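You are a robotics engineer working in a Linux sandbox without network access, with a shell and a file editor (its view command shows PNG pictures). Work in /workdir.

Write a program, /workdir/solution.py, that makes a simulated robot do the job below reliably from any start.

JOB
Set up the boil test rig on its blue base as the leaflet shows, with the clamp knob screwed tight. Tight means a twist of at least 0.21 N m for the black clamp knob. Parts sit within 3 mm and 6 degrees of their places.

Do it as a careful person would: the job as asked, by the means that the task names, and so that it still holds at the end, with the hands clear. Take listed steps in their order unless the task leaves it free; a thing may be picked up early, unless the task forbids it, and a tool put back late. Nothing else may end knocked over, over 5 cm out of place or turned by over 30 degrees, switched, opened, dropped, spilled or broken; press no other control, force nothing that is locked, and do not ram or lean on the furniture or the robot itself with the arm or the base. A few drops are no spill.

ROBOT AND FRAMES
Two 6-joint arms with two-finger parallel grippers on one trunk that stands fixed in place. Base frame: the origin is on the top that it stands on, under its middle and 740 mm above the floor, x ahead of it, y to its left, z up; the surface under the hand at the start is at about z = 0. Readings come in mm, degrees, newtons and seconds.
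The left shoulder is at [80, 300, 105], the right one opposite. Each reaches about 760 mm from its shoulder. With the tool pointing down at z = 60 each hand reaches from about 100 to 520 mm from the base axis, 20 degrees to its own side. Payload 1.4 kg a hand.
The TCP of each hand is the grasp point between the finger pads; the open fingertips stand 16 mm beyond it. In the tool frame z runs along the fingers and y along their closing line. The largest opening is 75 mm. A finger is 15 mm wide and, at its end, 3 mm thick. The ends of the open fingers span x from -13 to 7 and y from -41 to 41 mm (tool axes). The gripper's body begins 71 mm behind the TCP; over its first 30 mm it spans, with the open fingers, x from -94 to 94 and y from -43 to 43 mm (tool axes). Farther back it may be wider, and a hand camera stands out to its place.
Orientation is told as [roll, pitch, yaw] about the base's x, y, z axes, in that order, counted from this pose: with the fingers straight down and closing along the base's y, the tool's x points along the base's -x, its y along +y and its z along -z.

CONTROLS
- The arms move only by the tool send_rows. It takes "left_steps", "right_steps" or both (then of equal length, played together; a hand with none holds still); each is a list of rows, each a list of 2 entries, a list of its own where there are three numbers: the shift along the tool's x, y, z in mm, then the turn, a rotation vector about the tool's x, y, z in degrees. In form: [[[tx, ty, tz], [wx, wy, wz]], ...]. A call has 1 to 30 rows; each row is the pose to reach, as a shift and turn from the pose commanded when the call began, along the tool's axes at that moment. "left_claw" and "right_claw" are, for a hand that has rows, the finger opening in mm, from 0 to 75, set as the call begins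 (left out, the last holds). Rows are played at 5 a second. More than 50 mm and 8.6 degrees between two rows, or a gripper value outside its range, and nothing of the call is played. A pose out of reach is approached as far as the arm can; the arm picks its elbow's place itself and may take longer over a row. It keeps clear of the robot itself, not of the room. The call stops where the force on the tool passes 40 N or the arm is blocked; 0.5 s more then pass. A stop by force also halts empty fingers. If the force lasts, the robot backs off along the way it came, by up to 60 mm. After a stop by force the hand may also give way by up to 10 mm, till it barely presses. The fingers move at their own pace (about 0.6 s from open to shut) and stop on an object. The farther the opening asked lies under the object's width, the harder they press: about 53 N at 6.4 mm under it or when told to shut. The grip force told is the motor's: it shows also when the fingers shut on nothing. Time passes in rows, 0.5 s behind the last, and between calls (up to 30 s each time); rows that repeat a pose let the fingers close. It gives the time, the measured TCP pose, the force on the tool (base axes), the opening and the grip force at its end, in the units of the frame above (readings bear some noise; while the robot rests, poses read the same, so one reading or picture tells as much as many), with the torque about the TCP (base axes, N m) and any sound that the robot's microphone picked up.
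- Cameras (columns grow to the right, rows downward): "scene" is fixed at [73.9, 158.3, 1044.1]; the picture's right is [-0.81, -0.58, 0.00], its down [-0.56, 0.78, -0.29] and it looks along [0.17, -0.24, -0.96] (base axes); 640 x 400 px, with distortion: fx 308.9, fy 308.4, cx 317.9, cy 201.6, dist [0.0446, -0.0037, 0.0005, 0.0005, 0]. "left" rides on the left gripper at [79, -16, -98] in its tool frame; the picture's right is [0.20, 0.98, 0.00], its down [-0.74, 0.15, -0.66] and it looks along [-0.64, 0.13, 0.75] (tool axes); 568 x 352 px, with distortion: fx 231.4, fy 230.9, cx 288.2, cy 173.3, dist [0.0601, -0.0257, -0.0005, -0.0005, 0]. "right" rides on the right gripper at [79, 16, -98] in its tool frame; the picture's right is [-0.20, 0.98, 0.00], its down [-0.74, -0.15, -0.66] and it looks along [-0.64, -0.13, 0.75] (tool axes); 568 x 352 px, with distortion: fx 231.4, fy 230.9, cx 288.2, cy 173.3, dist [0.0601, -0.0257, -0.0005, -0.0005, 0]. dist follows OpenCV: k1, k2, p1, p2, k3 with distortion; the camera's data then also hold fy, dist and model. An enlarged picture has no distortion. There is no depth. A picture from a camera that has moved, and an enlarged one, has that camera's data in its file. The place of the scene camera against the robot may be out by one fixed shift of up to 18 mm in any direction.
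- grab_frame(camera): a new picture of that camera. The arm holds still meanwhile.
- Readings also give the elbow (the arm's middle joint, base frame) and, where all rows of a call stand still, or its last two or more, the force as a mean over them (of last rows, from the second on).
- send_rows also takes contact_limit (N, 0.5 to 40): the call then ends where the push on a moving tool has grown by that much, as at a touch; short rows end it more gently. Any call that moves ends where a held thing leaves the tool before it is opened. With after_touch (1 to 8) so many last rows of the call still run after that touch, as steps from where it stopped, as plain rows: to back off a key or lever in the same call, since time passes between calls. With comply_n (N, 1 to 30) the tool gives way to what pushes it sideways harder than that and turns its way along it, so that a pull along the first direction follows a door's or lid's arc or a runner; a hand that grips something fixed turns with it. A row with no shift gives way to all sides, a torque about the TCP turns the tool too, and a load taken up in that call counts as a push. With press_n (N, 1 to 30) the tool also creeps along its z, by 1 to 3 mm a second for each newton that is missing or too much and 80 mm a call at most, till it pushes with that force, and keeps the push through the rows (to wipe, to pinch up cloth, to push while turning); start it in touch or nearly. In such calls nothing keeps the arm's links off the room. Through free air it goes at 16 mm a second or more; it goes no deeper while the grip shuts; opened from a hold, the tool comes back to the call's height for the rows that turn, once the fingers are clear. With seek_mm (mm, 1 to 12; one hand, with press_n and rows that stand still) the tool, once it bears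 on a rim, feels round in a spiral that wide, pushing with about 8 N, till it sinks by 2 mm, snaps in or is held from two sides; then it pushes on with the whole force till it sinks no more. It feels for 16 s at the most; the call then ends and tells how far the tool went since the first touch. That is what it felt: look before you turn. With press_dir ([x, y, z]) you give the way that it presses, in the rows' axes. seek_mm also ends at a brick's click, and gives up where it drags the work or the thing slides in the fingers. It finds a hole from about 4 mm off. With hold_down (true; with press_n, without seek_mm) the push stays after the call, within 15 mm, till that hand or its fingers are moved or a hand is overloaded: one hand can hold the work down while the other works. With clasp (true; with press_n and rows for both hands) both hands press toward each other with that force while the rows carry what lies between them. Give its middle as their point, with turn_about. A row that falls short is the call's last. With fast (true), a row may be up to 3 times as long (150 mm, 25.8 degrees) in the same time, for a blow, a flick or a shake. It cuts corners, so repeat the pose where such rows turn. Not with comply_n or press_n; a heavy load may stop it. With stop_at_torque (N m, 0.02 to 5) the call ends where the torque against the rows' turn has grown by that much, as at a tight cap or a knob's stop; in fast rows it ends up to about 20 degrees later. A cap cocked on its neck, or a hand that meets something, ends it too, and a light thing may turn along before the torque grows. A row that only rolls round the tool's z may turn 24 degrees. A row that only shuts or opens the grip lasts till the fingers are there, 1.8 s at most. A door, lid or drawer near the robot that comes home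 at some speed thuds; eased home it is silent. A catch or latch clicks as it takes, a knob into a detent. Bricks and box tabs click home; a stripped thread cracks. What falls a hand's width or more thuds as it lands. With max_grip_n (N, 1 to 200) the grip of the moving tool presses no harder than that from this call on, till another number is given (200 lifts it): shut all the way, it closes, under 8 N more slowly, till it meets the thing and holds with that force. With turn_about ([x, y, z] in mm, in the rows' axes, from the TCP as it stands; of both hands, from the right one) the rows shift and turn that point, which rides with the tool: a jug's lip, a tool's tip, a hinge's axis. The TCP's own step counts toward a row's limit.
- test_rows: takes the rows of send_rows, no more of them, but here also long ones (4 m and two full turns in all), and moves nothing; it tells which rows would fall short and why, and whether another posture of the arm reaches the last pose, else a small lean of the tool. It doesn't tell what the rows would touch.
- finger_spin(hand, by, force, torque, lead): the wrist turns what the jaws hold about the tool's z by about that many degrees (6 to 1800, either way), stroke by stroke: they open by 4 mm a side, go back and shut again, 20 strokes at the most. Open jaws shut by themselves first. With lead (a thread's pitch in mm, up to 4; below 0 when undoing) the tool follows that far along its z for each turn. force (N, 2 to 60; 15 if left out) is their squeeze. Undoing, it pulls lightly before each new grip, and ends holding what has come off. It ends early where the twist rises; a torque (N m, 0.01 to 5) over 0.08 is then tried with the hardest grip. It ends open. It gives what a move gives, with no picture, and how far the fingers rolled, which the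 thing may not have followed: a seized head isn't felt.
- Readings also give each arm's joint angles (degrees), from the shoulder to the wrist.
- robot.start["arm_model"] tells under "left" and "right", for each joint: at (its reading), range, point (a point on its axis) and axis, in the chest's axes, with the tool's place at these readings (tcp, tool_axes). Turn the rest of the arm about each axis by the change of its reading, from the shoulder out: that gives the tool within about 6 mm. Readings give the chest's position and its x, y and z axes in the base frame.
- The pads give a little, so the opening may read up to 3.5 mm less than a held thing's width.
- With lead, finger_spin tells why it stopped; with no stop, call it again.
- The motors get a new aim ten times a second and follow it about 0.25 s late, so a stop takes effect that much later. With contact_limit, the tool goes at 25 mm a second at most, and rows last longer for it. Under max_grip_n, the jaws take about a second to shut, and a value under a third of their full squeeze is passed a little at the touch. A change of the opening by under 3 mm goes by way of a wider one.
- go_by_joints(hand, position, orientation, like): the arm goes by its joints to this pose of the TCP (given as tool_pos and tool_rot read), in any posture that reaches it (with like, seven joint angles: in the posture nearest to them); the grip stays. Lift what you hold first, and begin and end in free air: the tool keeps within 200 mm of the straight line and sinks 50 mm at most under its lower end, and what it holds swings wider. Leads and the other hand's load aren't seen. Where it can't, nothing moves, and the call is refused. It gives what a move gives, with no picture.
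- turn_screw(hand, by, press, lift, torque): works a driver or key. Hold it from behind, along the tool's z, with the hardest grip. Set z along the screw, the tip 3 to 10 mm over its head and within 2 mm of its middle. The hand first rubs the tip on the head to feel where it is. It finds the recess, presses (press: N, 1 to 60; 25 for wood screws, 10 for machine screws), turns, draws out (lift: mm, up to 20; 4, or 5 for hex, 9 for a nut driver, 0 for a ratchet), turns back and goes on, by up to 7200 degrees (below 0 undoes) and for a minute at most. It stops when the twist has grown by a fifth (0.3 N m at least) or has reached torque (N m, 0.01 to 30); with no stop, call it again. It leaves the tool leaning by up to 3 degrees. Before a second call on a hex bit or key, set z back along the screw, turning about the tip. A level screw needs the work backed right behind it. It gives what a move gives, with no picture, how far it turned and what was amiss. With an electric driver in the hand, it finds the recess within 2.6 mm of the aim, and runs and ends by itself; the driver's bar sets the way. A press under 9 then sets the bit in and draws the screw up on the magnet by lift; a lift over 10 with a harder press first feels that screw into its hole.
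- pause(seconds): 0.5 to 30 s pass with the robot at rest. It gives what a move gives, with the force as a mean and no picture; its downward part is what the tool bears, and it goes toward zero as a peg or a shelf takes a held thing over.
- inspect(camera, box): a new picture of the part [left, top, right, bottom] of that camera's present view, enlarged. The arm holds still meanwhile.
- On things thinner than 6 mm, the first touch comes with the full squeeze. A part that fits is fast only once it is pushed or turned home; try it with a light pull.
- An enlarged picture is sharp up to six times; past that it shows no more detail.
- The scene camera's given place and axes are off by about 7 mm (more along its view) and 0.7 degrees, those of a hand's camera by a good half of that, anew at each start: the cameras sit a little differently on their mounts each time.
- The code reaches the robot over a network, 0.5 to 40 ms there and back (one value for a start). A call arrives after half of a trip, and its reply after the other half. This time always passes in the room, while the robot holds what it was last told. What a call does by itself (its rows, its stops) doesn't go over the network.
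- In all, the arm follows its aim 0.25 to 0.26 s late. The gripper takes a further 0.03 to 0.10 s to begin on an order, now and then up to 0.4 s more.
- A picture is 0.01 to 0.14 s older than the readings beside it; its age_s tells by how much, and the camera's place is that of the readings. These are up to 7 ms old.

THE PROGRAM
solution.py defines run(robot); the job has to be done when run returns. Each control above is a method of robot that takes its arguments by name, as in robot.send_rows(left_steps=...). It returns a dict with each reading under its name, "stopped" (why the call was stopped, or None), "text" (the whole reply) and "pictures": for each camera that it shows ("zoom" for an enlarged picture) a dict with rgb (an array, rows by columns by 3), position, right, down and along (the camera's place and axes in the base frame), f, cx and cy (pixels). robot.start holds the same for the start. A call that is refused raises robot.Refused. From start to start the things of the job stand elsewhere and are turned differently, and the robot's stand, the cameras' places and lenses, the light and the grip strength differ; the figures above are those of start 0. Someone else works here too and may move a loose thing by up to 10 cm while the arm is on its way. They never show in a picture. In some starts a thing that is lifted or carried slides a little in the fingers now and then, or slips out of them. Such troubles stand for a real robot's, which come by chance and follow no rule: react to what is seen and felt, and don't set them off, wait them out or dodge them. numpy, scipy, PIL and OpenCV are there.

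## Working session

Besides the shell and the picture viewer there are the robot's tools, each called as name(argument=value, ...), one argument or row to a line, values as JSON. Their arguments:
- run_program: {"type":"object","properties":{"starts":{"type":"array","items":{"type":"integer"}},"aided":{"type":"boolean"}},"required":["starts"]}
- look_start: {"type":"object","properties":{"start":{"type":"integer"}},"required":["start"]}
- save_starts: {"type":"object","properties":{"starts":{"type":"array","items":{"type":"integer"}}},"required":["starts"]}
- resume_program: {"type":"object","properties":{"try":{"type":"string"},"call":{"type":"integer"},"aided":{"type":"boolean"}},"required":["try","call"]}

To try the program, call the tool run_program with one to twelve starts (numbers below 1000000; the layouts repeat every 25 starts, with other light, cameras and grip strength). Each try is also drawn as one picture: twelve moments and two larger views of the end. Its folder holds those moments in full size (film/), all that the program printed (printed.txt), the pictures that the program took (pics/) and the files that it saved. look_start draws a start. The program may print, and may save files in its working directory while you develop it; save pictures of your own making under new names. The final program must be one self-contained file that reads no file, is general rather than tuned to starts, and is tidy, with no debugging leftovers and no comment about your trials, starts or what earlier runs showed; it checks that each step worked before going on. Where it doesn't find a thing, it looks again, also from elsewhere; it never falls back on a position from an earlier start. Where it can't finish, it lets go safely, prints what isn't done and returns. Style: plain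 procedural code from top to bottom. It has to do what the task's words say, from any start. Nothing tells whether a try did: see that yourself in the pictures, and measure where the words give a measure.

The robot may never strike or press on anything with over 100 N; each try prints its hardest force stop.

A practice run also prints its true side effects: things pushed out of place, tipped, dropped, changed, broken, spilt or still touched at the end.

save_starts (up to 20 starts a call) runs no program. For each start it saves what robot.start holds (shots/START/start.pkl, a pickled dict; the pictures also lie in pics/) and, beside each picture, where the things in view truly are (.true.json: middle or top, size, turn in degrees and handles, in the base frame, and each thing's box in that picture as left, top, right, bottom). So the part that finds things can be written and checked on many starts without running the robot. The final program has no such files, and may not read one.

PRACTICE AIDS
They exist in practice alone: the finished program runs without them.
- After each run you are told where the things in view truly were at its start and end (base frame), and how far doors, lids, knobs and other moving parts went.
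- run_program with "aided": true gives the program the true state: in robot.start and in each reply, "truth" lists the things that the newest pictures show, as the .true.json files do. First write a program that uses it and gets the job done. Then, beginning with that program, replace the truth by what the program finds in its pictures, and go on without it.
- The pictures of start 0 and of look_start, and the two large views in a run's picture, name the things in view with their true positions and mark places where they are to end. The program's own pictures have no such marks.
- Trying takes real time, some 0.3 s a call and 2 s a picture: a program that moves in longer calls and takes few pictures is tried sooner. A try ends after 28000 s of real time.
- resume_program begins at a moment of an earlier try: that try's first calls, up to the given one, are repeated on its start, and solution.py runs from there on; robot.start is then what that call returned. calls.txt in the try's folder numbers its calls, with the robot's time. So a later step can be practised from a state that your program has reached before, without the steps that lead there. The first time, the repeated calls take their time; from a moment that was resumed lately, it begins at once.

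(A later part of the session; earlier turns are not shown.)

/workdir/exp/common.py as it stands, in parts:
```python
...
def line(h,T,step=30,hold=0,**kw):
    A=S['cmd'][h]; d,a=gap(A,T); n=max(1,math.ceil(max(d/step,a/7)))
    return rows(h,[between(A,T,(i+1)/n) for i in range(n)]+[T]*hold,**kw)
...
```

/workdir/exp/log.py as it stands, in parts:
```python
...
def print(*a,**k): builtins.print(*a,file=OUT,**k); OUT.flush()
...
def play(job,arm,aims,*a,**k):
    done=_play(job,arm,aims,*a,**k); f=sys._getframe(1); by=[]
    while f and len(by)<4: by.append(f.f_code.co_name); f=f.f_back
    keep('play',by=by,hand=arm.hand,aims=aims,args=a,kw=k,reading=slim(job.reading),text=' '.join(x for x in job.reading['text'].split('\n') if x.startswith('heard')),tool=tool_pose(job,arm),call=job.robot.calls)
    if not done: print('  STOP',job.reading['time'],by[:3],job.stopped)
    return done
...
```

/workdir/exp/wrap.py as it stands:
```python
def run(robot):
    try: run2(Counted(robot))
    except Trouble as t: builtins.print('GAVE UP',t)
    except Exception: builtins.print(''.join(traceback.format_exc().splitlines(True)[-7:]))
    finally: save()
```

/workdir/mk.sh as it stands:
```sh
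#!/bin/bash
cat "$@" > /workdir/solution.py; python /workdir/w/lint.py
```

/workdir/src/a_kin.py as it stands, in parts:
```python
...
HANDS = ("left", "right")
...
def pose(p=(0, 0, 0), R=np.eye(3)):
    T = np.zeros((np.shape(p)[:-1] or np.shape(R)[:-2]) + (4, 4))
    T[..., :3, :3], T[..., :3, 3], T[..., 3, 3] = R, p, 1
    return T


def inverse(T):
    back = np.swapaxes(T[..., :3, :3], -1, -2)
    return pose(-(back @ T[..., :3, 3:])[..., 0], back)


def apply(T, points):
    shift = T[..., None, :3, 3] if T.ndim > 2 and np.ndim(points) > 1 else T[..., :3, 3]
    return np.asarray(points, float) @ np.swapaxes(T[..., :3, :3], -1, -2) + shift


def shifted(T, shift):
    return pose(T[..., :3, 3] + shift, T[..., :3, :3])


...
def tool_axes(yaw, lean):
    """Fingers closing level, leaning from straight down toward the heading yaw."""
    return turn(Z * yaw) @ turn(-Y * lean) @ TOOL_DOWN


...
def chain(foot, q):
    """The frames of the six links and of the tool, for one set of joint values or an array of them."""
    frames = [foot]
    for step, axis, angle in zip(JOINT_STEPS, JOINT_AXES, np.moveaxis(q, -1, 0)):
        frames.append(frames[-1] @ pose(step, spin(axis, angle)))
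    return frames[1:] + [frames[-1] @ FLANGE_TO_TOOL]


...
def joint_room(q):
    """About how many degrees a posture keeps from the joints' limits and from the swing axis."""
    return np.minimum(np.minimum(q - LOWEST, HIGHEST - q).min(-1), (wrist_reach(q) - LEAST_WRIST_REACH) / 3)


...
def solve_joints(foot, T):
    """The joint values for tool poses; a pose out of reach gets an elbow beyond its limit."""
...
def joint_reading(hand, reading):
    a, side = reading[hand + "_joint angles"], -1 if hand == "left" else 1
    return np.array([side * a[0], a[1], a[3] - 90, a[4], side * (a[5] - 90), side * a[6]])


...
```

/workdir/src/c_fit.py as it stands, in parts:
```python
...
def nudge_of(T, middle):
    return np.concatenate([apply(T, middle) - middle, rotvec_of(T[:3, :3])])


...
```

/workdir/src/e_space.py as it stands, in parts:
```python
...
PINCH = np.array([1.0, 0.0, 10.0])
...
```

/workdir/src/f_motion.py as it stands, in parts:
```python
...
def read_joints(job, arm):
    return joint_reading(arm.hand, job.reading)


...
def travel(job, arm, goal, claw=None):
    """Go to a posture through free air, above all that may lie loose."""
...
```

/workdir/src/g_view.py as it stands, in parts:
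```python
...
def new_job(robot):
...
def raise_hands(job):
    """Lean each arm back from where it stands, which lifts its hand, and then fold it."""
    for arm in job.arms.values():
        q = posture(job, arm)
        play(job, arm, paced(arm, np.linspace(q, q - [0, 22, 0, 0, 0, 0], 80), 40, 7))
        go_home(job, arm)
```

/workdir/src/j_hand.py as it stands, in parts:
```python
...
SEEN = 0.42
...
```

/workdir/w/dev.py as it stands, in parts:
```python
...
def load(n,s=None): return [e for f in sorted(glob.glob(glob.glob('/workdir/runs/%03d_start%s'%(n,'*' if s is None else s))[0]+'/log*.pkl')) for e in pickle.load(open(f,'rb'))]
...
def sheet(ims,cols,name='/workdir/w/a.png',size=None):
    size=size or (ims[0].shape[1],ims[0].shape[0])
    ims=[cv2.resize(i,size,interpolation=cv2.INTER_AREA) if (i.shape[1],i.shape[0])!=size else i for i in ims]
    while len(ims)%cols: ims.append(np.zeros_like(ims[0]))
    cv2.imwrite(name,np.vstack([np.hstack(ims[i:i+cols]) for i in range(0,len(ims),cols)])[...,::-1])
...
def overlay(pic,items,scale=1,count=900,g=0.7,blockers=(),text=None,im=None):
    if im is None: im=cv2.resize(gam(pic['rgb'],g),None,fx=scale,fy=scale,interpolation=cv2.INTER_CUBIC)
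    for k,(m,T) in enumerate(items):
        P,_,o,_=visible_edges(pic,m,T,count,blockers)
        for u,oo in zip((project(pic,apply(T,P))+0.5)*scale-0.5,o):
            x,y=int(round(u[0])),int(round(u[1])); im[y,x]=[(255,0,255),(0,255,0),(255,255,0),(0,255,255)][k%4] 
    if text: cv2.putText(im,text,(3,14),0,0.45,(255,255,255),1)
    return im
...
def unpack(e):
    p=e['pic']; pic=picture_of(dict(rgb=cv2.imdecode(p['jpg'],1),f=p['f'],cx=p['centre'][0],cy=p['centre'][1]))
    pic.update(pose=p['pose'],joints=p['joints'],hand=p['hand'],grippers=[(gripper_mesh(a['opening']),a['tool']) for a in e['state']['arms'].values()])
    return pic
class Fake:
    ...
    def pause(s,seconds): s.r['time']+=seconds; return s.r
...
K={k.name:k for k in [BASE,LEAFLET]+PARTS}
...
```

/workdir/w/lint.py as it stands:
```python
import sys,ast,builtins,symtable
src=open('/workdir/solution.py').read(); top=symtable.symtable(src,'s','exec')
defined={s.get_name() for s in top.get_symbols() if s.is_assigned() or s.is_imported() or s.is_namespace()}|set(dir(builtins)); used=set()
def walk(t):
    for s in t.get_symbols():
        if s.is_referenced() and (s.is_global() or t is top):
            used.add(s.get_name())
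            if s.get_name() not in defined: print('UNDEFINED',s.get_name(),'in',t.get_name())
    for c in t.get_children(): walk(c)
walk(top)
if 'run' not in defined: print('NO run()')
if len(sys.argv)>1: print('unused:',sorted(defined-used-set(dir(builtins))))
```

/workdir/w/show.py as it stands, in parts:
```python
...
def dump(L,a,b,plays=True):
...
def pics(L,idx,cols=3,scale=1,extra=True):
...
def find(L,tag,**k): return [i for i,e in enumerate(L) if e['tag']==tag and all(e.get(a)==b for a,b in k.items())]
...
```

```bash
cd /workdir; rm -rf w/src_bak3; cp -r src w/src_bak3; cat runs/032_start41/out.txt | cut -c1-150; for s in 26 27 29 31 34 35 37 42 46; do echo == $s; grep -E '!|STOP|pushed|held up|tight after|cpu|slip' runs/032_start$s/out.txt | cut -c1-170; done
```

```text
145.0 [313.28 -19.82] 15
157 s heat tile l 2.7    left -0.5/0 2   seen 0.75 1.00 misfit 0.2 [-0.4  0.3  0.3 -0.1 -0.2]
205 s burner l 1.5    left 0.2/0 2   seen 0.74 0.89 misfit 0.4 [ 0.5  0.7  0.7 -0.3 -0. ]
251 s wick l 2.7    left -0.1/0 2   seen 0.73 0.68 misfit 0.7 [ 0.3 -0.  -0.7 -0.4  1.2]
295 s simmer ring r 1.3    left -1.6/0 2   seen 0.84 0.79 misfit 0.5 [ 0.7  0.1 -0.3  0.1 -0. ]
350 s spacer r 13.2    left -0.8/0 2   seen 0.84 0.56 misfit 0.2 [ 0.1  0.4 -0.   0.   0.1  0.3]
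417 s pot ring r 7.1 regrip460 s pot ring l 2.0   ! the pot ring is not where it was
481 s pot ring l 1.8    left -0.2/0 2   seen 0.60 0.85 misfit 0.2 [-0.4 -0.1 -1.2 -0.2  1.1  0. ]
539 s spacer r 2.5    left -0.8/0 2   seen 0.84 0.78 misfit 0.6 [-0.1  0.1  1.4 -0.1  0.2  0.1]
596 s pot r 1.6    left -1.4/0 2   seen 0.80 0.78 misfit 0.7 [ 1.8 -0.5 -1.4 -0.   2.5]
653 s lid l 2.7    left -1.4/0 2   seen 0.72 1.00 misfit 0.4 [ 0.6  0.1 -1.7  0.6  2.1]
698 s bung r 15.3 regrip747 s bung r 4.0   ! the bung is not where it was
767 s bung r 3.2   ! the bung is not where it was
794 s bung r 3.0   ! the bung is not where it was
816 s bung r 3.1   ! the bung is not where it was
835 s bung r 3.1   ! the bung is not where it was
854 s bung r 3.0   ! the bung is not where it was
901 s bung r 4.4   ! the bung is not where it was
919 s bung r 3.3   ! the bung is not where it was
948 s bung r 4.1   ! the bung lies otherwise than planned
959 s bung r 3.9   ! the bung is not where it was
985 s bung r 2.9   ! the bung is not where it was
1003 s bung r 4.1   ! the bung is not where it was
1028 s bung r 3.8   ! the bung is not where it was
1123 s bung r 3.1   ! the bung is not where it was
1175 s bung r 4.2   ! the bung is not where it was
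1198 s bung r 3.3   ! the bung is not where it was
cpu 288
== 26
599 s spacer l 10.6    held up at 68.6/0
760 s bung r 2.8    left -1.4/0 2   base pushed [ 2.5  4.6  0.3  0.4 -0.2  0.2]
807 s probe arm r 5.9 regrip  ! the probe arm lies otherwise than planned
820 s probe arm r 7.2 regrip  ! the probe arm lies otherwise than planned
927 s knob r 1.5    left -0.5/0 2   base pushed [ 4.3  1.8  0.3 -0.  -0.2  0.3]
  ! the knob sits askew
   tight after 23 strokes, height 183.7 [0.1  0.23 0.24 0.32 0.25 0.38 0.46]
1458 s draft screen l 0.5    held up at 15.0/0
cpu 225
== 27
263 s burner l 1.9   ! the burner slipped out of the fingers
386 s simmer ring l 1.2   ! the fingers could not get round the simmer ring
624 s spacer r 0.8    left 0.3/0 2   base pushed [ 4.8  2.3  0.1  0.  -0.2 -0.3]
  ! the spacer sits askew
710 s pot r 0.4    left 0.4/0 2   base pushed [ 2.9  2.7  0.4  0.1 -0.  -0.3]
  ! the pot sits askew
  ! the bung was not found
1191 s probe arm r 3.4   STOP 1209.6 ['travel', 'seat', 'deliver'] stopped in row 15 (right hand): the held thing left the tool; the commanded pose is now the measured on
  ! the probe arm slipped out of the fingers
1225 s probe arm l 1.1   ! the fingers could not get round the probe arm
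1301 s knob r 0.9    left -0.3/0 2   base pushed [ 3.4  4.4  0.2  0.1 -0.1  0.4]
  ! the knob sits askew
   tight after 21 strokes, height 183.6 [0.16 0.18 0.15 0.31 0.39 0.37 0.47]
  ! the thermometer sits askew
  ! the draft screen sits askew
cpu 285
== 29
379 s spacer r 7.7 regrip  ! no free way for the right arm
401 s spacer r 3.2    held up at 121.5/0
476 s pot ring r 6.0 regrip513 s pot ring l 2.5   ! the pot ring is not where it was
666 s pot r 0.6    held up at 13.3/0
   base pushed [-3.8  0.2  0.  -0.2 -0.   0.9]
  ! the bung sits askew
  ! the fingers missed the knob
  ! the fingers missed the knob
   tight after 10 strokes, height 183.2 [0.07 0.13 0.25 0.25 0.35 0.36 0.38]
  ! the thermometer sits askew
  ! the draft screen sits askew
  ! the draft screen sits askew
1570 s draft screen r 2.3    held up at 13.6/0
cpu 224
== 31
217 s heat tile r 2.6   ! the heat tile is not where it was
  ! the bung sits askew
811 s bung l 0.9   ! the fingers missed the bung
828 s bung r 1.1   ! the fingers missed the bung
   tight after 23 strokes, height 184.8 [0.23 0.28 0.41 0.36 0.14 0.56 0.73]
cpu 211
== 34
444 s pot ring r 2.1    held up at 14.8/12
724 s probe arm r 1.2    base pushed [ 2.8 -2.6 -0.2 -0.3 -0.  -0.5]
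   held up at 26.7/0
   base pushed [ 3.2 -0.5  0.  -0.  -0.1 -0.5]
  ! the probe arm sits askew
   tight after 21 strokes, height 183.4 [0.21 0.33 0.25 0.29 0.4  0.31 0.41]
1332 s draft screen l 2.3    held up at 6.0/0
1391 s draft screen l 4.2    left -0.1/0 2   base pushed [ 3.8 -0.2 -0.4 -0.2 -0.1  0.1]
  ! the draft screen sits askew
cpu 175
== 35
245 s burner l 1.7   ! the burner is not where it was
479 s pot ring r 2.9   ! the pot ring has slid in the fingers
652 s lid l 2.7    left -1.3/0 2   base pushed [ 4.7 -1.3 -0.  -0.1 -0.4  0.2]
697 s bung r 3.3    left -0.4/0 2   base pushed [ 5.   4.7  0.6  0.2 -0.5  0.2]
   tight after 21 strokes, height 183.3 [0.07 0.11 0.26 0.24 0.33 0.42 0.53]
  ! the draft screen sits askew
cpu 197
== 37
   tight after 22 strokes, height 185.1 [0.19 0.22 0.25 0.21 0.34 0.39 0.38]
1308 s thermometer r 1.5   ! the thermometer lies otherwise than planned
cpu 192
== 42
247 s wick r 14.9 regrip  ! the wick is not where it was
373 s spacer r 2.9    held up at 22.7/20
538 s spacer r 0.8    left -0.3/0 2   base pushed [ 3.8  5.   0.6  0.2 -0.1 -0.3]
  ! the spacer sits askew
  ! the fingers missed the knob
   tight after 13 strokes, height 183.8 [0.06 0.14 0.34 0.32 0.31 0.34 0.45]
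1370 s draft screen l 2.3    held up at 7.0/0
cpu 201
== 46
156 s heat tile r 2.6   ! the fingers could not get round the heat tile
341 s wick r 2.6   ! the wick has slid in the fingers
415 s simmer ring l 1.2   ! the simmer ring is not where it was
483 s spacer l 2.9   ! the fingers could not get round the spacer
  ! the lid sits askew
924 s bung r 2.9    base pushed [ 2.6 -1.8  0.5  0.  -0.2 -0.1]
  ! the bung sits askew
  ! the bung sits askew
998 s bung l 1.1   ! the fingers missed the bung
1013 s bung r 1.2   ! the fingers missed the bung
1030 s bung r 1.6   ! the fingers missed the bung
1043 s bung l 1.3   ! the fingers missed the bung
1060 s bung l 1.2   ! the fingers missed the bung
1074 s bung l 1.5   ! the fingers missed the bung
1214 s knob r 0.3    base pushed [-4.2 -0.8 -0.7 -0.3  0.3  0.5]
   left -0.3/0 2   base pushed [ 5.6  2.8  0.2  0.  -0.2  0. ]
  ! the knob sits askew
   tight after 25 strokes, height 185.3 [0.09 0.22 0.32 0.36 0.36 0.44 0.42]
cpu 273
```

```bash
cd /workdir/w; cat > t2.py <<'E'
exec(open('show.py').read().split("\nif __name__")[0])
L=load(32,41)
idx=find(L,'take',kind='bung')
for i in idx[:14]: e=L[i]; print(i,e['rise'],round(e['share'],2),round(e['in_view'],2),e['before'][:3,3],e['before'][:3,2],e['pose'][:3,3],e['pose'][:3,2])
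sc=[i for i,e in enumerate(L) if e['tag']=='pic' and e['by']=='scan' and 735<e['reading']['time']<747]
print(sc)
pics(L,[idx[2],sc[-1],idx[3],idx[4],idx[5],idx[6]],3)
E
python t2.py
```

```text
940 28 0.86 1.0 [ 278.49 -533.72    8.52] [-0.  0. -1.] [ 279.04 -534.99    9.82] [-0.    0.01 -1.  ]
943 17 0.84 1.0 [ 279.04 -534.99    9.82] [-0.    0.01 -1.  ] [ 278.73 -535.2     9.58] [-0.    0.01 -1.  ]
946 11 0.85 1.0 [ 278.73 -535.2     9.58] [-0.    0.01 -1.  ] [ 278.42 -535.21    9.4 ] [-0.    0.01 -1.  ]
982 28 0.43 1.0 [ 268.5  -197.19   22.55] [ 0.79 -0.59 -0.17] [ 261.53 -193.27   23.18] [ 0.73 -0.61 -0.3 ]
985 17 0.42 1.0 [ 261.53 -193.27   23.18] [ 0.73 -0.61 -0.3 ] [ 261.53 -193.27   23.18] [ 0.73 -0.61 -0.3 ]
1001 28 0.33 1.0 [ 260.23 -193.76   17.59] [-0.02 -0.02  1.  ] [ 260.23 -193.76   17.59] [-0.02 -0.02  1.  ]
1027 28 0.28 1.0 [ 261.55 -193.48   17.92] [-0.06 -0.01  1.  ] [ 261.55 -193.48   17.92] [-0.06 -0.01  1.  ]
1045 28 0.29 1.0 [ 261.83 -194.16   17.64] [-0.04 -0.    1.  ] [ 261.83 -194.16   17.64] [-0.04 -0.    1.  ]
1063 28 0.23 1.0 [ 261.02 -192.88   17.85] [-0.03 -0.01  1.  ] [ 261.02 -192.88   17.85] [-0.03 -0.01  1.  ]
1079 28 0.29 1.0 [ 260.8  -191.45   17.28] [-0.03  0.    1.  ] [ 260.8  -191.45   17.28] [-0.03  0.    1.  ]
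1117 28 0.33 1.0 [ 263.   -193.91   19.7 ] [-0.8   0.6  -0.05] [ 263.   -193.91   19.7 ] [-0.8   0.6  -0.05]
1133 28 0.29 1.0 [ 263.   -194.23   17.77] [-0.   -0.02  1.  ] [ 263.   -194.23   17.77] [-0.   -0.02  1.  ]
1153 28 0.45 1.0 [ 263.1  -193.76   19.65] [ 0.91 -0.41  0.02] [ 258.95 -190.65   19.9 ] [ 0.81 -0.58  0.03]
1161 28 0.43 1.0 [ 260.78 -195.74   17.71] [-0.01  0.    1.  ] [ 263.11 -195.39   18.47] [ 0.   -0.01  1.  ]
[977, 978, 979]
```

View /workdir/w/a.png

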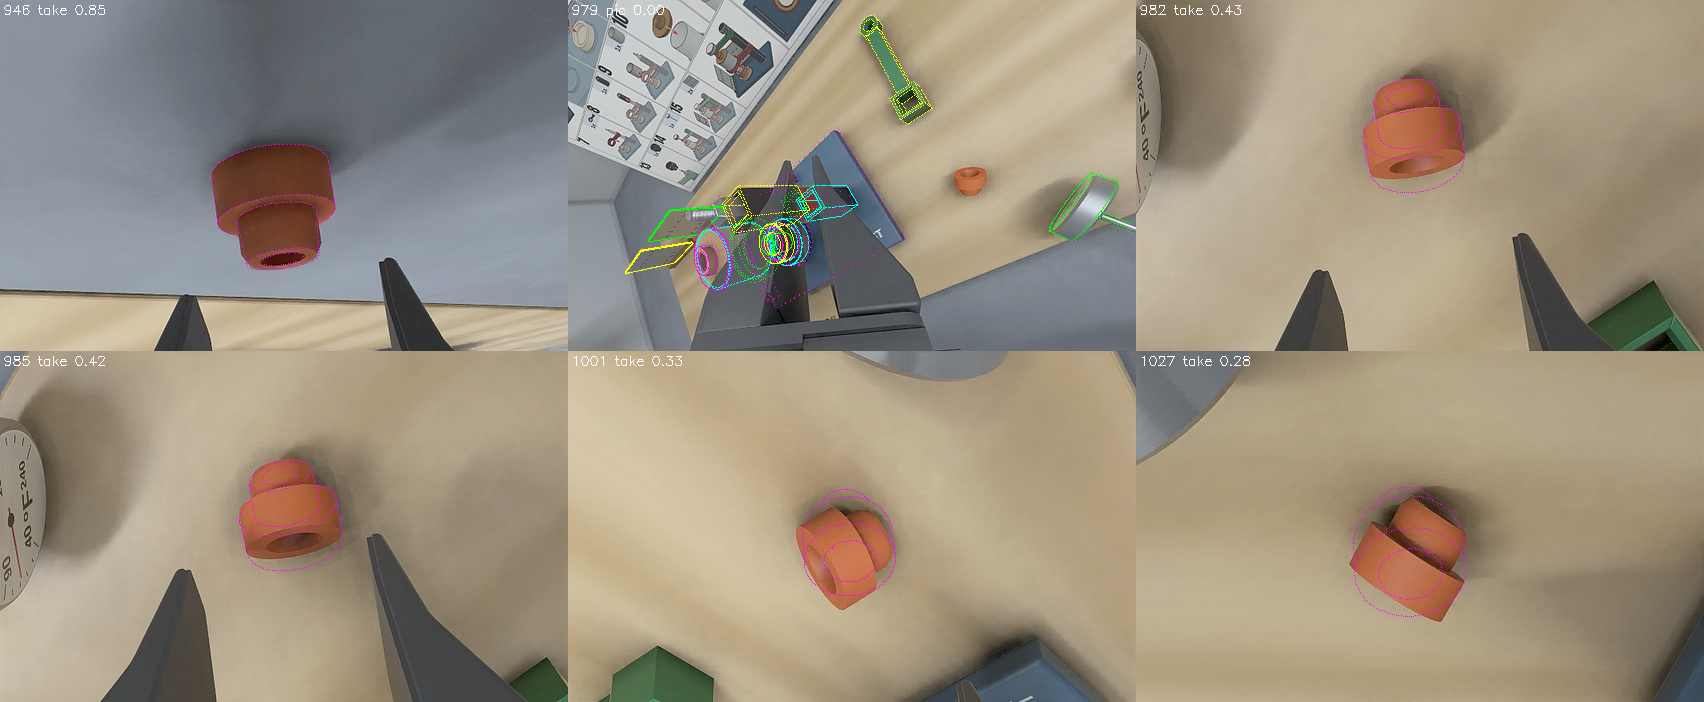

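```bash
cd /workdir/w; cat > t2.py <<'E'
exec(open('show.py').read().split("\nif __name__")[0])
ims=[]
for s in (41,29,31,35,42,46):
    L=load(32,s)
    for i in find(L,'take'):
        e=L[i]
        if e['share']<SEEN and e['kind']!='bung':
            p=L[e['n']]; pic=unpack(p); print(s,i,e['kind'],e['rise'],round(e['share'],2),p['reading']['time'])
            ims.append(overlay(pic,[(K[e['kind']].shape,inverse(pic['pose'])@e['before'])],text=f'{s} {i}'))
sheet(ims,3,size=(426,264))
E
python t2.py
```

```text
41 560 pot ring 28 0.12 469.6
29 607 pot ring 11 0.41 527.9
31 117 heat tile 28 0.07 223.7
35 180 burner 28 0.07 250.5
35 278 wick 28 0.35 318.8
35 281 wick 17 0.0 319.9
35 284 wick 11 0.0 320.9
42 244 wick 17 0.33 272.5
46 407 simmer ring 28 0.05 427.8
```

View /workdir/w/a.png

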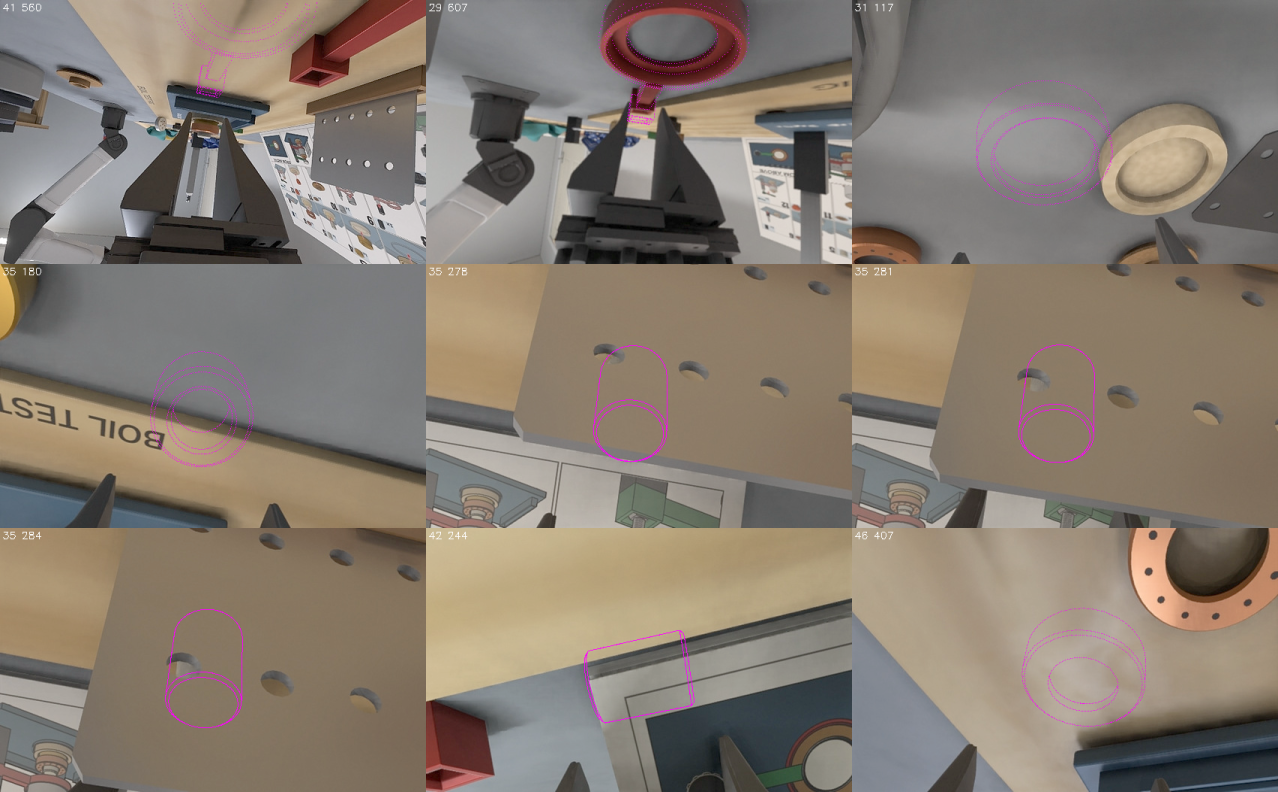

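```bash
cd /workdir/w; cat > t2.py <<'E'
exec(open('show.py').read().split("\nif __name__")[0])
ims=[]
for s,t0,t1 in ((27,386,405),(27,1225,1245),(46,156,175),(46,483,500)):
    L=load(32,s)
    idx=[i for i in find(L,'take') if t0<L[L[i]['n']]['reading']['time']<t1][:3]
    print(s,L[idx[0]]['kind'],[(round(L[i]['share'],2),nudge_of(inverse(L[i]['before'])@L[i]['pose'],np.zeros(3)).round(1)) for i in idx])
    for e in L[idx[0]:idx[-1]+7]:
        if e['tag']=='play': h=e['hand']; r=e['reading']; print('   ',e['by'][1],apply(e['tool'],PINCH).round(1),r[h+'_wrist_force'],(e['aims'][-1]-joint_reading(h,r)).round(1))
    i=idx[-1]; e=L[i]; pic=unpack(L[e['n']]); ims.append(overlay(pic,[(K[e['kind']].shape,inverse(pic['pose'])@e['pose'])],text=f'{s} {i}'))
sheet(ims,2,size=(426,264))
E
python t2.py
```

```text
27 simmer ring [(np.float64(0.87), array([-1. ,  0.8, -0.1, -0.3, -0.1, -0.1])), (np.float64(0.85), array([-0.7, -0.4,  1. ,  0. ,  0. ,  0.3])), (np.float64(0.83), array([-1.2, -1.2,  0.7, -0. , -0. ,  0. ]))]
    glide [397.3 -75.6  44.6] [3.5, -3.5, 0.5] [-0.2 -0.7  0.9 -1.5  0.3  0.5]
    glide [396.7 -77.9  37.6] [2.4, -2.1, 1.1] [-0.1 -0.2  0.1 -1.2  0.2  0.5]
    glide [399.6 -81.2  35.6] [0.2, 1.2, 0.9] [-0.1  0.3  0.2 -0.8  0.2 -0.9]
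    glide [397.3 -78.7  26.7] [-2.9, 2.4, 0.0] [-0.1  0.4 -0.4 -0.3  0.3 -0.7]
    glide [399.9 -82.   26.6] [-2.0, 2.4, 0.5] [-0.2 -0.   0.3 -0.4  0.2 -0.7]
    glide [394.3 -77.3  19. ] [2.5, -2.0, -0.4] [-0.  -0.2 -0.4 -0.2  0.2 -0.5]
    glide [401.3 -82.4  25. ] [-2.7, 2.2, -0.6] [-0.  -0.1  0.4 -0.2  0.2 -0.5]
    glide [398.6 -78.1  64.1] [-3.4, 3.1, -0.7] [ 0.1  0.7 -1.2  2.   0.2  0.8]
27 probe arm [(np.float64(0.85), array([-2.4,  1.8, -1.3,  0.1, -1.5, -0.2])), (np.float64(0.83), array([-0.1, -0.3, -0.8,  0.1,  0.1, -0. ])), (np.float64(0.83), array([-0. , -0.4,  0.5,  0.1,  0.2,  0.1]))]
    glide [ 440.8 -108.6   56.3] [-0.5, 1.1, 0.1] [-0.1  0.1  0.3 -0.9 -0.7  0.6]
    glide [ 440.6 -109.1   41.2] [0.0, 0.7, 1.1] [-0.1  0.2  0.4 -1.  -0.6  0.6]
    glide [ 441.1 -109.4   34.8] [-0.1, 0.6, 0.7] [-0.1  0.2  0.4 -0.9 -0.6  0.5]
    glide [ 439.9 -109.6   29. ] [0.2, -0.2, 0.7] [-0.   0.3 -0.3 -0.3 -0.6  0.5]
    glide [ 443.3 -110.    29.4] [-2.8, 2.3, -0.5] [-0.1  0.1  0.  -0.2 -0.6  0.4]
    glide [ 438.  -107.3   21.5] [3.5, -3.7, 0.9] [-0.1  0.1 -0.9  0.1 -0.5  0.5]
    glide [ 445.9 -113.3   29.9] [-0.7, 1.1, 1.6] [-0.1 -0.   0.5  0.  -0.5  0.4]
    glide [ 435.5 -104.3   64.9] [-0.6, 0.5, -1.7] [ 0.2  0.  -0.8  1.1  0.7  0.4]
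46 heat tile [(np.float64(0.66), array([-0.9,  0.4, -0.4,  0.8, -1.7,  0.8])), (np.float64(0.61), array([0.5, 2.2, 1.8, 0.3, 0.1, 0.3])), (np.float64(0.65), array([-0.4, -1. , -1.6, -0. , -0. ,  0.2]))]
    glide [62.8 99.2 41. ] [-0.5, 3.3, 0.4] [ 0.2 -0.5  0.7 -1.2  0.4 -0.7]
    glide [ 60.5 104.1  34.7] [-0.7, -0.4, 1.1] [ 0.1 -0.3  0.9 -1.3  0.3 -0.7]
    glide [ 60.4 102.8  26.7] [0.9, -0.7, 0.8] [ 0.1 -0.1  0.7 -1.   0.2 -0.6]
    glide [ 60.8 103.7  22.2] [0.3, -0.5, 1.6] [ 0.2 -0.2  0.6 -0.6 -0.5 -0.3]
    glide [ 58.3 101.4  18.6] [0.6, 0.1, 1.2] [ 0.1 -0.1  0.1 -0.3 -0.3 -0.3]
    glide [ 60.2 105.3  19.3] [0.9, -2.9, 0.6] [ 0.1 -0.2  0.5 -0.5  0.6 -0.3]
    glide [60.6 99.5 12.9] [0.1, 2.6, 0.0] [ 0.  -0.3  0.1 -0.5  0.4 -0.3]
    glide [ 61.1 102.5  61.3] [0.1, 0.8, -0.7] [-0.2 -0.3 -0.2  1.1 -0.8  0.5]Traceback (most recent call last):
  File "/workdir/w/t2.py", line 6, in <module>
    print(s,L[idx[0]]['kind'],[(round(L[i]['share'],2),nudge_of(inverse(L[i]['before'])@L[i]['pose'],np.zeros(3)).round(1)) for i in idx])
              ~~~^^^
IndexError: list index out of range
```

View /workdir/w/a.png

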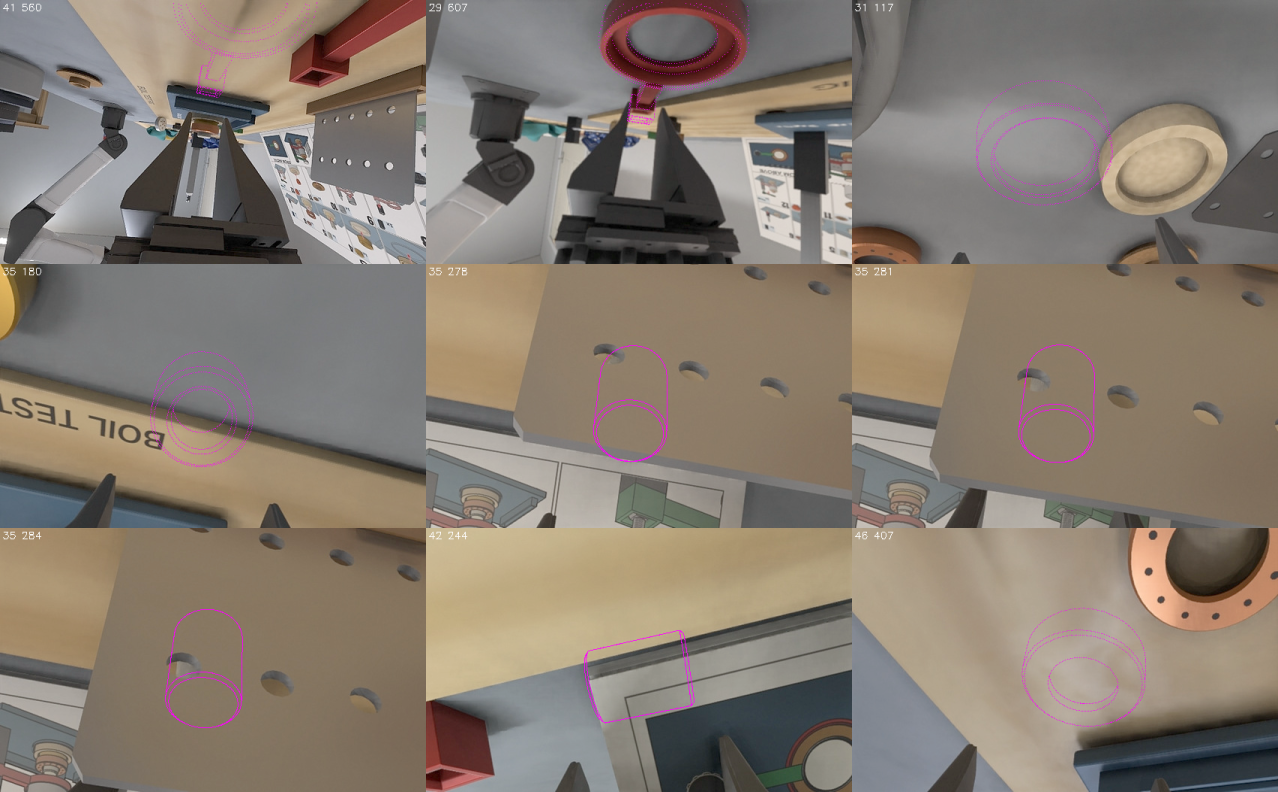

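```bash
cd /workdir/w; cat > t2.py <<'E'
exec(open('show.py').read().split("\nif __name__")[0])
D=[]
for s in (26,27,29,31,34,35,37,41,42,46):
    L=load(32,s); last={}
    for i,e in enumerate(L):
        if e['tag']=='play':
            h=e['hand']; q=joint_reading(h,e['reading'])
            if h in last: D.append(dict(s=s,i=i,h=h,by=e['by'],aim0=last[h][0],q0=last[h][1],q0b=joint_reading(h,prev),dt0=prev['time']-last[h][2],aim=e['aims'][-1],q=q,n=len(e['aims']),t=e['reading']['time'],tool=e['tool'],F=e['reading'][h+'_wrist_force']))
            last[h]=(e['aims'][-1],q,e['reading']['time'])
        if 'reading' in e: prev=e['reading']
pickle.dump(D,open('plays.pkl','wb'))
for d in D:
    if d['s']==27 and 1230<d['t']<1245 and d['by'][1]=='glide': print('%.1f'%d['t'],d['n'],'daim',d['aim']-d['aim0'],'dq',d['q']-d['q0'],'lead',(d['aim']-d['q'])[:4],d['q'][:4].round())
E
python t2.py
```

```text
1232.0 2 daim [-0.56  1.66  0.22 -1.25 -1.69  0.88] dq [-0.4  1.7 -0.8 -0.3 -0.6  1.1] lead [-0.05  0.12  0.34 -0.92] [-42.  48. -38.  50.]
1233.1 2 daim [-0.13  0.09  3.46 -3.46 -0.01 -0.05] dq [-0.1  0.   3.4 -3.4 -0.1  0. ] lead [-0.08  0.21  0.41 -0.98] [-42.  48. -34.  46.]
1233.9 1 daim [-0.03  0.12  1.26 -1.38 -0.   -0.02] dq [ 0.   0.1  1.3 -1.5  0.   0. ] lead [-0.11  0.23  0.37 -0.86] [-42.  49. -33.  45.]
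1234.6 1 daim [-0.03  0.08  0.66 -0.63 -0.   -0.01] dq [-0.1  0.   1.3 -1.2  0.   0. ] lead [-0.04  0.31 -0.27 -0.3 ] [-42.  49. -32.  44.]
1235.5 1 daim [ 0.17  0.13 -0.19 -0.07 -0.    0.  ] dq [ 0.2  0.3 -0.5 -0.2  0.   0.1] lead [-0.07  0.15  0.04 -0.17] [-42.  49. -32.  44.]
1236.2 1 daim [-0.23 -0.35  1.04 -0.4   0.01 -0.01] dq [-0.2 -0.3  2.  -0.7 -0.1 -0.1] lead [-0.1   0.1  -0.91  0.13] [-42.  49. -30.  43.]
1237.0 1 daim [ 0.11  0.46 -1.   -0.11 -0.01 -0.  ] dq [ 0.1  0.6 -2.4  0.   0.   0.1] lead [-0.09 -0.04  0.49  0.02] [-42.  49. -33.  43.]
1238.2 3 daim [ 0.61 -2.52 -4.92  8.63  2.2   0.1 ] dq [ 0.3 -2.6 -3.6  7.6  1.   0.1] lead [ 0.22  0.04 -0.83  1.06] [-42.  47. -36.  50.]
```

```bash
cd /workdir/w; cat > t3.py <<'E'
exec(open('dev.py').read())
D=pickle.load(open('plays.pkl','rb'))
G=[d for d in D if d['by'][1]=='glide' and d['by'][2] in('take','put_in')]
S=[b for a,b in zip(D,D[1:]) if a['by'][1]=='glide' and a['h']==b['h'] and a['s']==b['s'] and b['dt0']>0.1]
print('settle after glide rms',np.std([d['q0b']-d['q0'] for d in S],0),len(S))
for s in sorted({d['s'] for d in D}):
  for h in HANDS:
    g=[d for d in G if d['s']==s and d['h']==h]
    out=[]
    for j in (0,1,2,3,4,5):
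        da=np.array([(d['aim']-d['aim0'])[j] for d in g]); dl=np.array([((d['aim']-d['q'])-(d['aim0']-d['q0']))[j] for d in g])
        out.append(np.std(dl[np.abs(da)>0.2]))
    err=[]
    print(s,h[0],len(g),np.round(out,2),end='   ' if h=='left' else '\n')
# image: elbow lead change against daim for 1-row glides
im=np.full((520,1560,3),255,np.uint8)
for k,j in enumerate((1,2,3)):
    cv2.line(im,(k*520,260),(k*520+520,260),(200,200,200)); cv2.line(im,(k*520+260,0),(k*520+260,520),(200,200,200)); cv2.line(im,(k*520,520),(k*520+520,0),(200,200,200))
    for d in G:
        x,y=(d['aim']-d['aim0'])[j],(d['q']-d['q0'])[j]
        if abs(x)<3 and abs(y)<3: cv2.circle(im,(int(k*520+260+x*86),int(260-y*86+(hash(d['t'])%7-3))),1,(0,0,255) if d['q'][2]<-20 else (255,0,0) if d['q'][2]<15 else (0,150,0),-1)
cv2.imwrite('a.png',im)
E
python t3.py
```

```text
settle after glide rms nan 0
26 l 76 [0.14 0.33 0.44 0.72 0.67 0.51]   26 r 110 [0.15 0.25 0.29 0.52 0.64 0.63]
27 l 165 [0.13 0.3  0.4  0.5  0.56 0.58]   27 r 65 [0.15 0.35 0.43 0.65 0.51 0.5 ]
29 l 118 [0.16 0.28 0.33 0.53 0.68 0.74]   29 r 86 [0.1  0.4  0.58 0.76 0.49 0.69]
31 l 57 [0.1  0.3  0.39 0.52 0.38 0.46]   31 r 130 [0.16 0.25 0.26 0.53 0.57 0.6 ]
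34 l 132 [0.19 0.3  0.32 0.54 0.55 0.69]   34 r 45 [0.23 0.26 0.43 0.7  0.77 0.87]
35 l 89 [0.14 0.25 0.3  0.47 0.47 0.52]   35 r 77 [0.12 0.25 0.31 0.56 0.44 0.64]
37 l 50 [0.16 0.33 0.42 0.62 0.67 0.56]   37 r 114 [0.14 0.28 0.31 0.6  0.81 0.74]
41 l 50 [0.08 0.27 0.26 0.46 0.43 0.72]   41 r 57 [0.12 0.26 0.28 0.46 0.48 0.67]
42 l 102 [0.16 0.27 0.31 0.47 0.7  0.6 ]   42 r 78 [0.16 0.26 0.4  0.6  0.75 0.71]
46 l 161 [0.14 0.32 0.37 0.62 0.54 0.64]   46 r 103 [0.16 0.33 0.41 0.58 0.73 0.65]
numpy/_core/_methods.py:222: RuntimeWarning: Degrees of freedom <= 0 for slice
  ret = _var(a, axis=axis, dtype=dtype, out=out, ddof=ddof,
numpy/_core/_methods.py:180: RuntimeWarning: invalid value encountered in divide
  arrmean = um.true_divide(arrmean, div, out=arrmean,
numpy/_core/_methods.py:214: RuntimeWarning: invalid value encountered in scalar divide
  ret = ret.dtype.type(ret / rcount)
```

View /workdir/w/a.png

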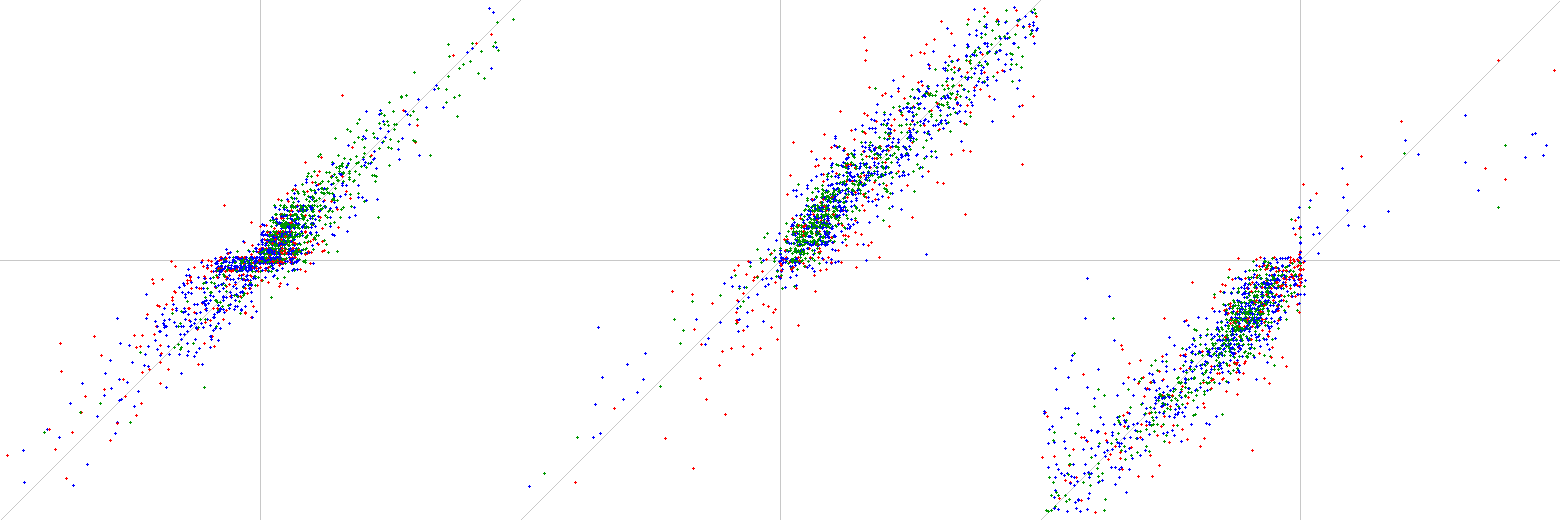

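```bash
cd /workdir; cat > exp/e16.py <<'E'
def run2(robot):
    job=new_job(robot); raise_hands(job); arm=job.arms['left']; R=[]; rng=np.random.default_rng(1)
    for k,(p,yaw,lean) in enumerate((((410,-80,270),-45,45),((330,120,280),-30,50),((270,300,170),0,25))):
        q=solve_joints(arm.foot,pose(p,tool_axes(yaw,lean))); builtins.print(q,joint_room(q))
        for pat in ([1],[.5,1],[.25,.75,1],[.33,.67,1,1]):
            travel(job,arm,q+[0,-2,-2,3,0,0]); travel(job,arm,q); job.reading=robot.pause(seconds=1.5)
            for n in range(9):
                T=chain(arm.foot,arm.aim)[-1]; d=solve_joints(arm.foot,shifted(T,[*rng.normal(size=2)*1.5,-3]))-arm.aim
                a0,q0=arm.aim,read_joints(job,arm); play(job,arm,a0+np.array(pat)[:,None]*d); qs=[read_joints(job,arm)]; ts=[job.reading['time']]
                r=robot.grab_frame(camera='right') if n==0 and k==0 and len(pat)==1 else None
                if r: builtins.print(sorted(r))
                for _ in range(2): job.reading=robot.pause(seconds=0.5); qs.append(read_joints(job,arm)); ts.append(job.reading['time'])
                R.append((k,len(pat),a0,q0,arm.aim,np.array(qs),ts))
    pickle.dump(R,open('R.pkl','wb'))
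E
./mk.sh src/[a-j]_*.py exp/log.py exp/wrap.py exp/e16.py
```

```text
(no output)
```

run_program(
  starts=[27],
)

```text
start 27: the program ran to its end; ended at 406 s after 371 calls; force stops 0; side effects: none; picture: runs/033_start27/film.png
truly, at the start (base frame, mm): round heat tile middle [359.0, 419.0, 16.0], turned 87.0 degrees; brass test burner middle [374.0, 350.0, 20.0], turned -108.0 degrees; white wick roll middle [520.0, 316.0, 11.0], turned 90.0 degrees; copper simmer ring middle [399.0, -78.0, 15.0], turned -82.0 degrees; black spacer middle [318.0, -261.0, 39.0], turned -28.0 degrees; black spacer middle [268.0, -282.0, 39.0], turned -163.0 degrees; red pot ring middle [39.0, -140.0, 10.0], turned 6.0 degrees; small test pot middle [130.0, 162.0, 25.0], turned -16.0 degrees; cork lid middle [361.0, 511.0, 9.0], turned -54.0 degrees; orange probe bung middle [199.0, 8.0, 18.0], turned 139.0 degrees; green probe arm middle [470.0, -257.0, 19.0], turned -89.0 degrees; dial thermometer middle [180.0, -67.0, 21.0], turned -147.0 degrees; draft screen middle [425.0, 255.0, 54.0], turned -90.0 degrees; draft screen middle [425.0, 380.0, 54.0], turned -90.0 degrees; black clamp knob middle [216.0, -361.0, 11.0], turned 31.0 degrees; boil test rig board middle [344.0, 80.0, 25.0], turned -90.0 degrees
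truly, at the end (base frame, mm): round heat tile middle [359.0, 419.0, 16.0], turned 87.0 degrees; brass test burner middle [374.0, 350.0, 20.0], turned -108.0 degrees; white wick roll middle [520.0, 316.0, 11.0], turned 90.0 degrees; black spacer middle [318.0, -261.0, 39.0], turned -28.0 degrees; black spacer middle [268.0, -282.0, 39.0], turned -163.0 degrees; red pot ring middle [39.0, -140.0, 10.0], turned 6.0 degrees; small test pot middle [130.0, 162.0, 25.0], turned -16.0 degrees; cork lid middle [361.0, 511.0, 9.0], turned -54.0 degrees; orange probe bung middle [199.0, 8.0, 18.0], turned 139.0 degrees; green probe arm middle [470.0, -257.0, 19.0], turned -89.0 degrees; dial thermometer middle [180.0, -67.0, 21.0], turned -147.0 degrees; draft screen middle [425.0, 255.0, 54.0], turned -90.0 degrees; draft screen middle [425.0, 380.0, 54.0], turned -90.0 degrees; black clamp knob middle [216.0, -361.0, 11.0], turned 31.0 degrees; blue rig base middle [314.0, 80.0, 102.0], turned -90.0 degrees; boil test rig board middle [344.0, 80.0, 25.0], turned -90.0 degrees
[-47.83  37.16 -61.5   69.38  -2.    -2.  ] -1.5001071746053753
['pictures', 'stopped', 'taken', 'text']
[-35.31 -17.06   4.74  52.44  -4.07  -3.42] 35.555967827062034
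[  0.   -25.98  25.03  65.95  -0.     0.  ] 22.048727473943345
```

```bash
cd /workdir/w; cat > t3.py <<'E'
exec(open('dev.py').read())
R=pickle.load(open('../runs/033_start27/R.pkl','rb'))
P=lambda q:apply(chain(np.eye(4),q)[-1],PINCH)
for k in range(3):
  for n in (1,2,3,4):
    r=[x for x in R if x[0]==k and x[1]==n][2:]
    e=np.array([[(P(q)-P(x[3]))-(P(x[4])-P(x[2])) for q in x[5]] for x in r]); ej=np.array([[(q-x[3])-(x[4]-x[2]) for q in x[5]] for x in r])
    print(k,n,'err mm',np.sqrt((e**2).sum(2).mean(0)),'settle',np.sqrt(((e[:,0]-e[:,2])**2).sum(1).mean()).round(2),'joint',np.sqrt((ej[:,2]**2).mean(0)),'jsettle',np.sqrt(((ej[:,0]-ej[:,2])**2).mean(0))[:4])
for k in (0,1):
  for x in [x for x in R if x[0]==k and x[1]==1][1:7]: print((x[4]-x[2])[1:4],*[(q-x[3])[1:4] for q in x[5]],'lead',(x[4]-x[5][2])[1:4],x[3][1:4].round())
E
python t3.py
```

```text
0 1 err mm [1.68 0.9  0.91] settle 1.29 joint [0.07 0.2  0.38 0.2  0.07 0.08] jsettle [0.04 0.11 0.17 0.28]
0 2 err mm [2.2  2.14 2.14] settle 0.82 joint [0.08 0.34 0.37 0.16 0.13 0.16] jsettle [0.04 0.11 0.31 0.25]
0 3 err mm [1.14 1.08 1.08] settle 0.51 joint [0.05 0.15 0.38 0.22 0.08 0.11] jsettle [0.   0.05 0.05 0.1 ]
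0 4 err mm [1.44 1.5  1.39] settle 0.42 joint [0.09 0.21 0.44 0.26 0.12 0.11] jsettle [0.   0.09 0.12 0.08]
1 1 err mm [0.99 0.9  0.95] settle 0.65 joint [0.11 0.09 0.11 0.12 0.18 0.19] jsettle [0.04 0.07 0.07 0.12]
1 2 err mm [1.29 1.49 1.4 ] settle 0.78 joint [0.14 0.16 0.13 0.19 0.24 0.23] jsettle [0.05 0.04 0.15 0.15]
1 3 err mm [1.29 1.36 1.36] settle 0.63 joint [0.11 0.14 0.17 0.12 0.09 0.13] jsettle [0.04 0.04 0.09 0.1 ]
1 4 err mm [1.31 1.44 1.26] settle 0.36 joint [0.12 0.1  0.22 0.17 0.11 0.09] jsettle [0.   0.04 0.07 0.04]
2 1 err mm [1.18 1.02 0.97] settle 0.87 joint [0.19 0.12 0.08 0.1  0.15 0.31] jsettle [0.08 0.08 0.18 0.2 ]
2 2 err mm [1.17 1.24 1.23] settle 0.53 joint [0.16 0.11 0.14 0.1  0.15 0.24] jsettle [0.04 0.04 0.05 0.08]
2 3 err mm [0.99 1.01 0.98] settle 0.57 joint [0.1  0.15 0.13 0.11 0.25 0.44] jsettle [0.04 0.04 0.08 0.11]
2 4 err mm [1.11 1.11 1.01] settle 0.45 joint [0.14 0.14 0.1  0.12 0.11 0.19] jsettle [0.   0.04 0.08 0.  ]
[-0.21  1.2  -0.99] [-0.1  1.1 -0.8] [-0.2  1.2 -1. ] [-0.2  1.2 -1. ] lead [-0.43  0.52 -0.98] [ 35. -58.  68.]
[-0.83  2.26 -1.43] [-1.1  2.9 -1.5] [-1.1  2.9 -1.8] [-1.2  2.9 -1.8] lead [-0.06 -0.12 -0.61] [ 35. -57.  67.]
[-1.42  3.21 -1.79] [-1.2  3.2 -1.5] [-1.3  3.2 -1.9] [-1.3  3.2 -1.9] lead [-0.18 -0.12 -0.5 ] [ 34. -54.  65.]
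[-0.75  2.04 -1.29] [-0.6  1.7 -0.9] [-0.6  1.7 -1. ] [-0.6  1.7 -1. ] lead [-0.33  0.23 -0.79] [ 33. -51.  63.]
[-0.92  2.28 -1.37] [-0.9  2.2 -1.2] [-1.   2.5 -1.5] [-1.   2.5 -1.5] lead [-0.25  0.   -0.66] [ 32. -49.  62.]
[-0.83  2.1  -1.27] [-0.4  1.3 -0.8] [-0.5  1.6 -1.1] [-0.6  1.6 -1.1] lead [-0.48  0.51 -0.83] [ 31. -47.  61.]
[-0.38  1.01 -0.64] [-0.4  1.  -0.6] [-0.4  1.  -0.7] [-0.4  1.1 -0.7] lead [-0.05  0.14 -0.64] [-18.   5.  52.]
[-0.11  0.82 -0.69] [-0.3  0.9 -0.5] [-0.3  0.9 -0.6] [-0.3  0.9 -0.6] lead [ 0.14  0.06 -0.72] [-18.   6.  52.]
[-0.22  0.89 -0.66] [-0.1  1.  -0.8] [-0.2  1.1 -0.9] [-0.2  1.1 -0.9] lead [ 0.12 -0.16 -0.48] [-19.   7.  51.]
[-0.12  0.82 -0.72] [ 0.   0.8 -0.6] [-0.1  0.8 -0.7] [-0.1  0.8 -0.7] lead [ 0.1  -0.13 -0.5 ] [-19.   8.  50.]
[-0.44  1.01 -0.53] [-0.4  0.8 -0.3] [-0.4  0.9 -0.4] [-0.4  0.9 -0.4] lead [ 0.07 -0.02 -0.64] [-19.   9.  49.]
[-0.16  0.85 -0.7 ] [-0.1  0.8 -0.6] [-0.1  0.8 -0.8] [-0.2  0.8 -0.8] lead [ 0.1   0.02 -0.54] [-19.  10.  49.]
```

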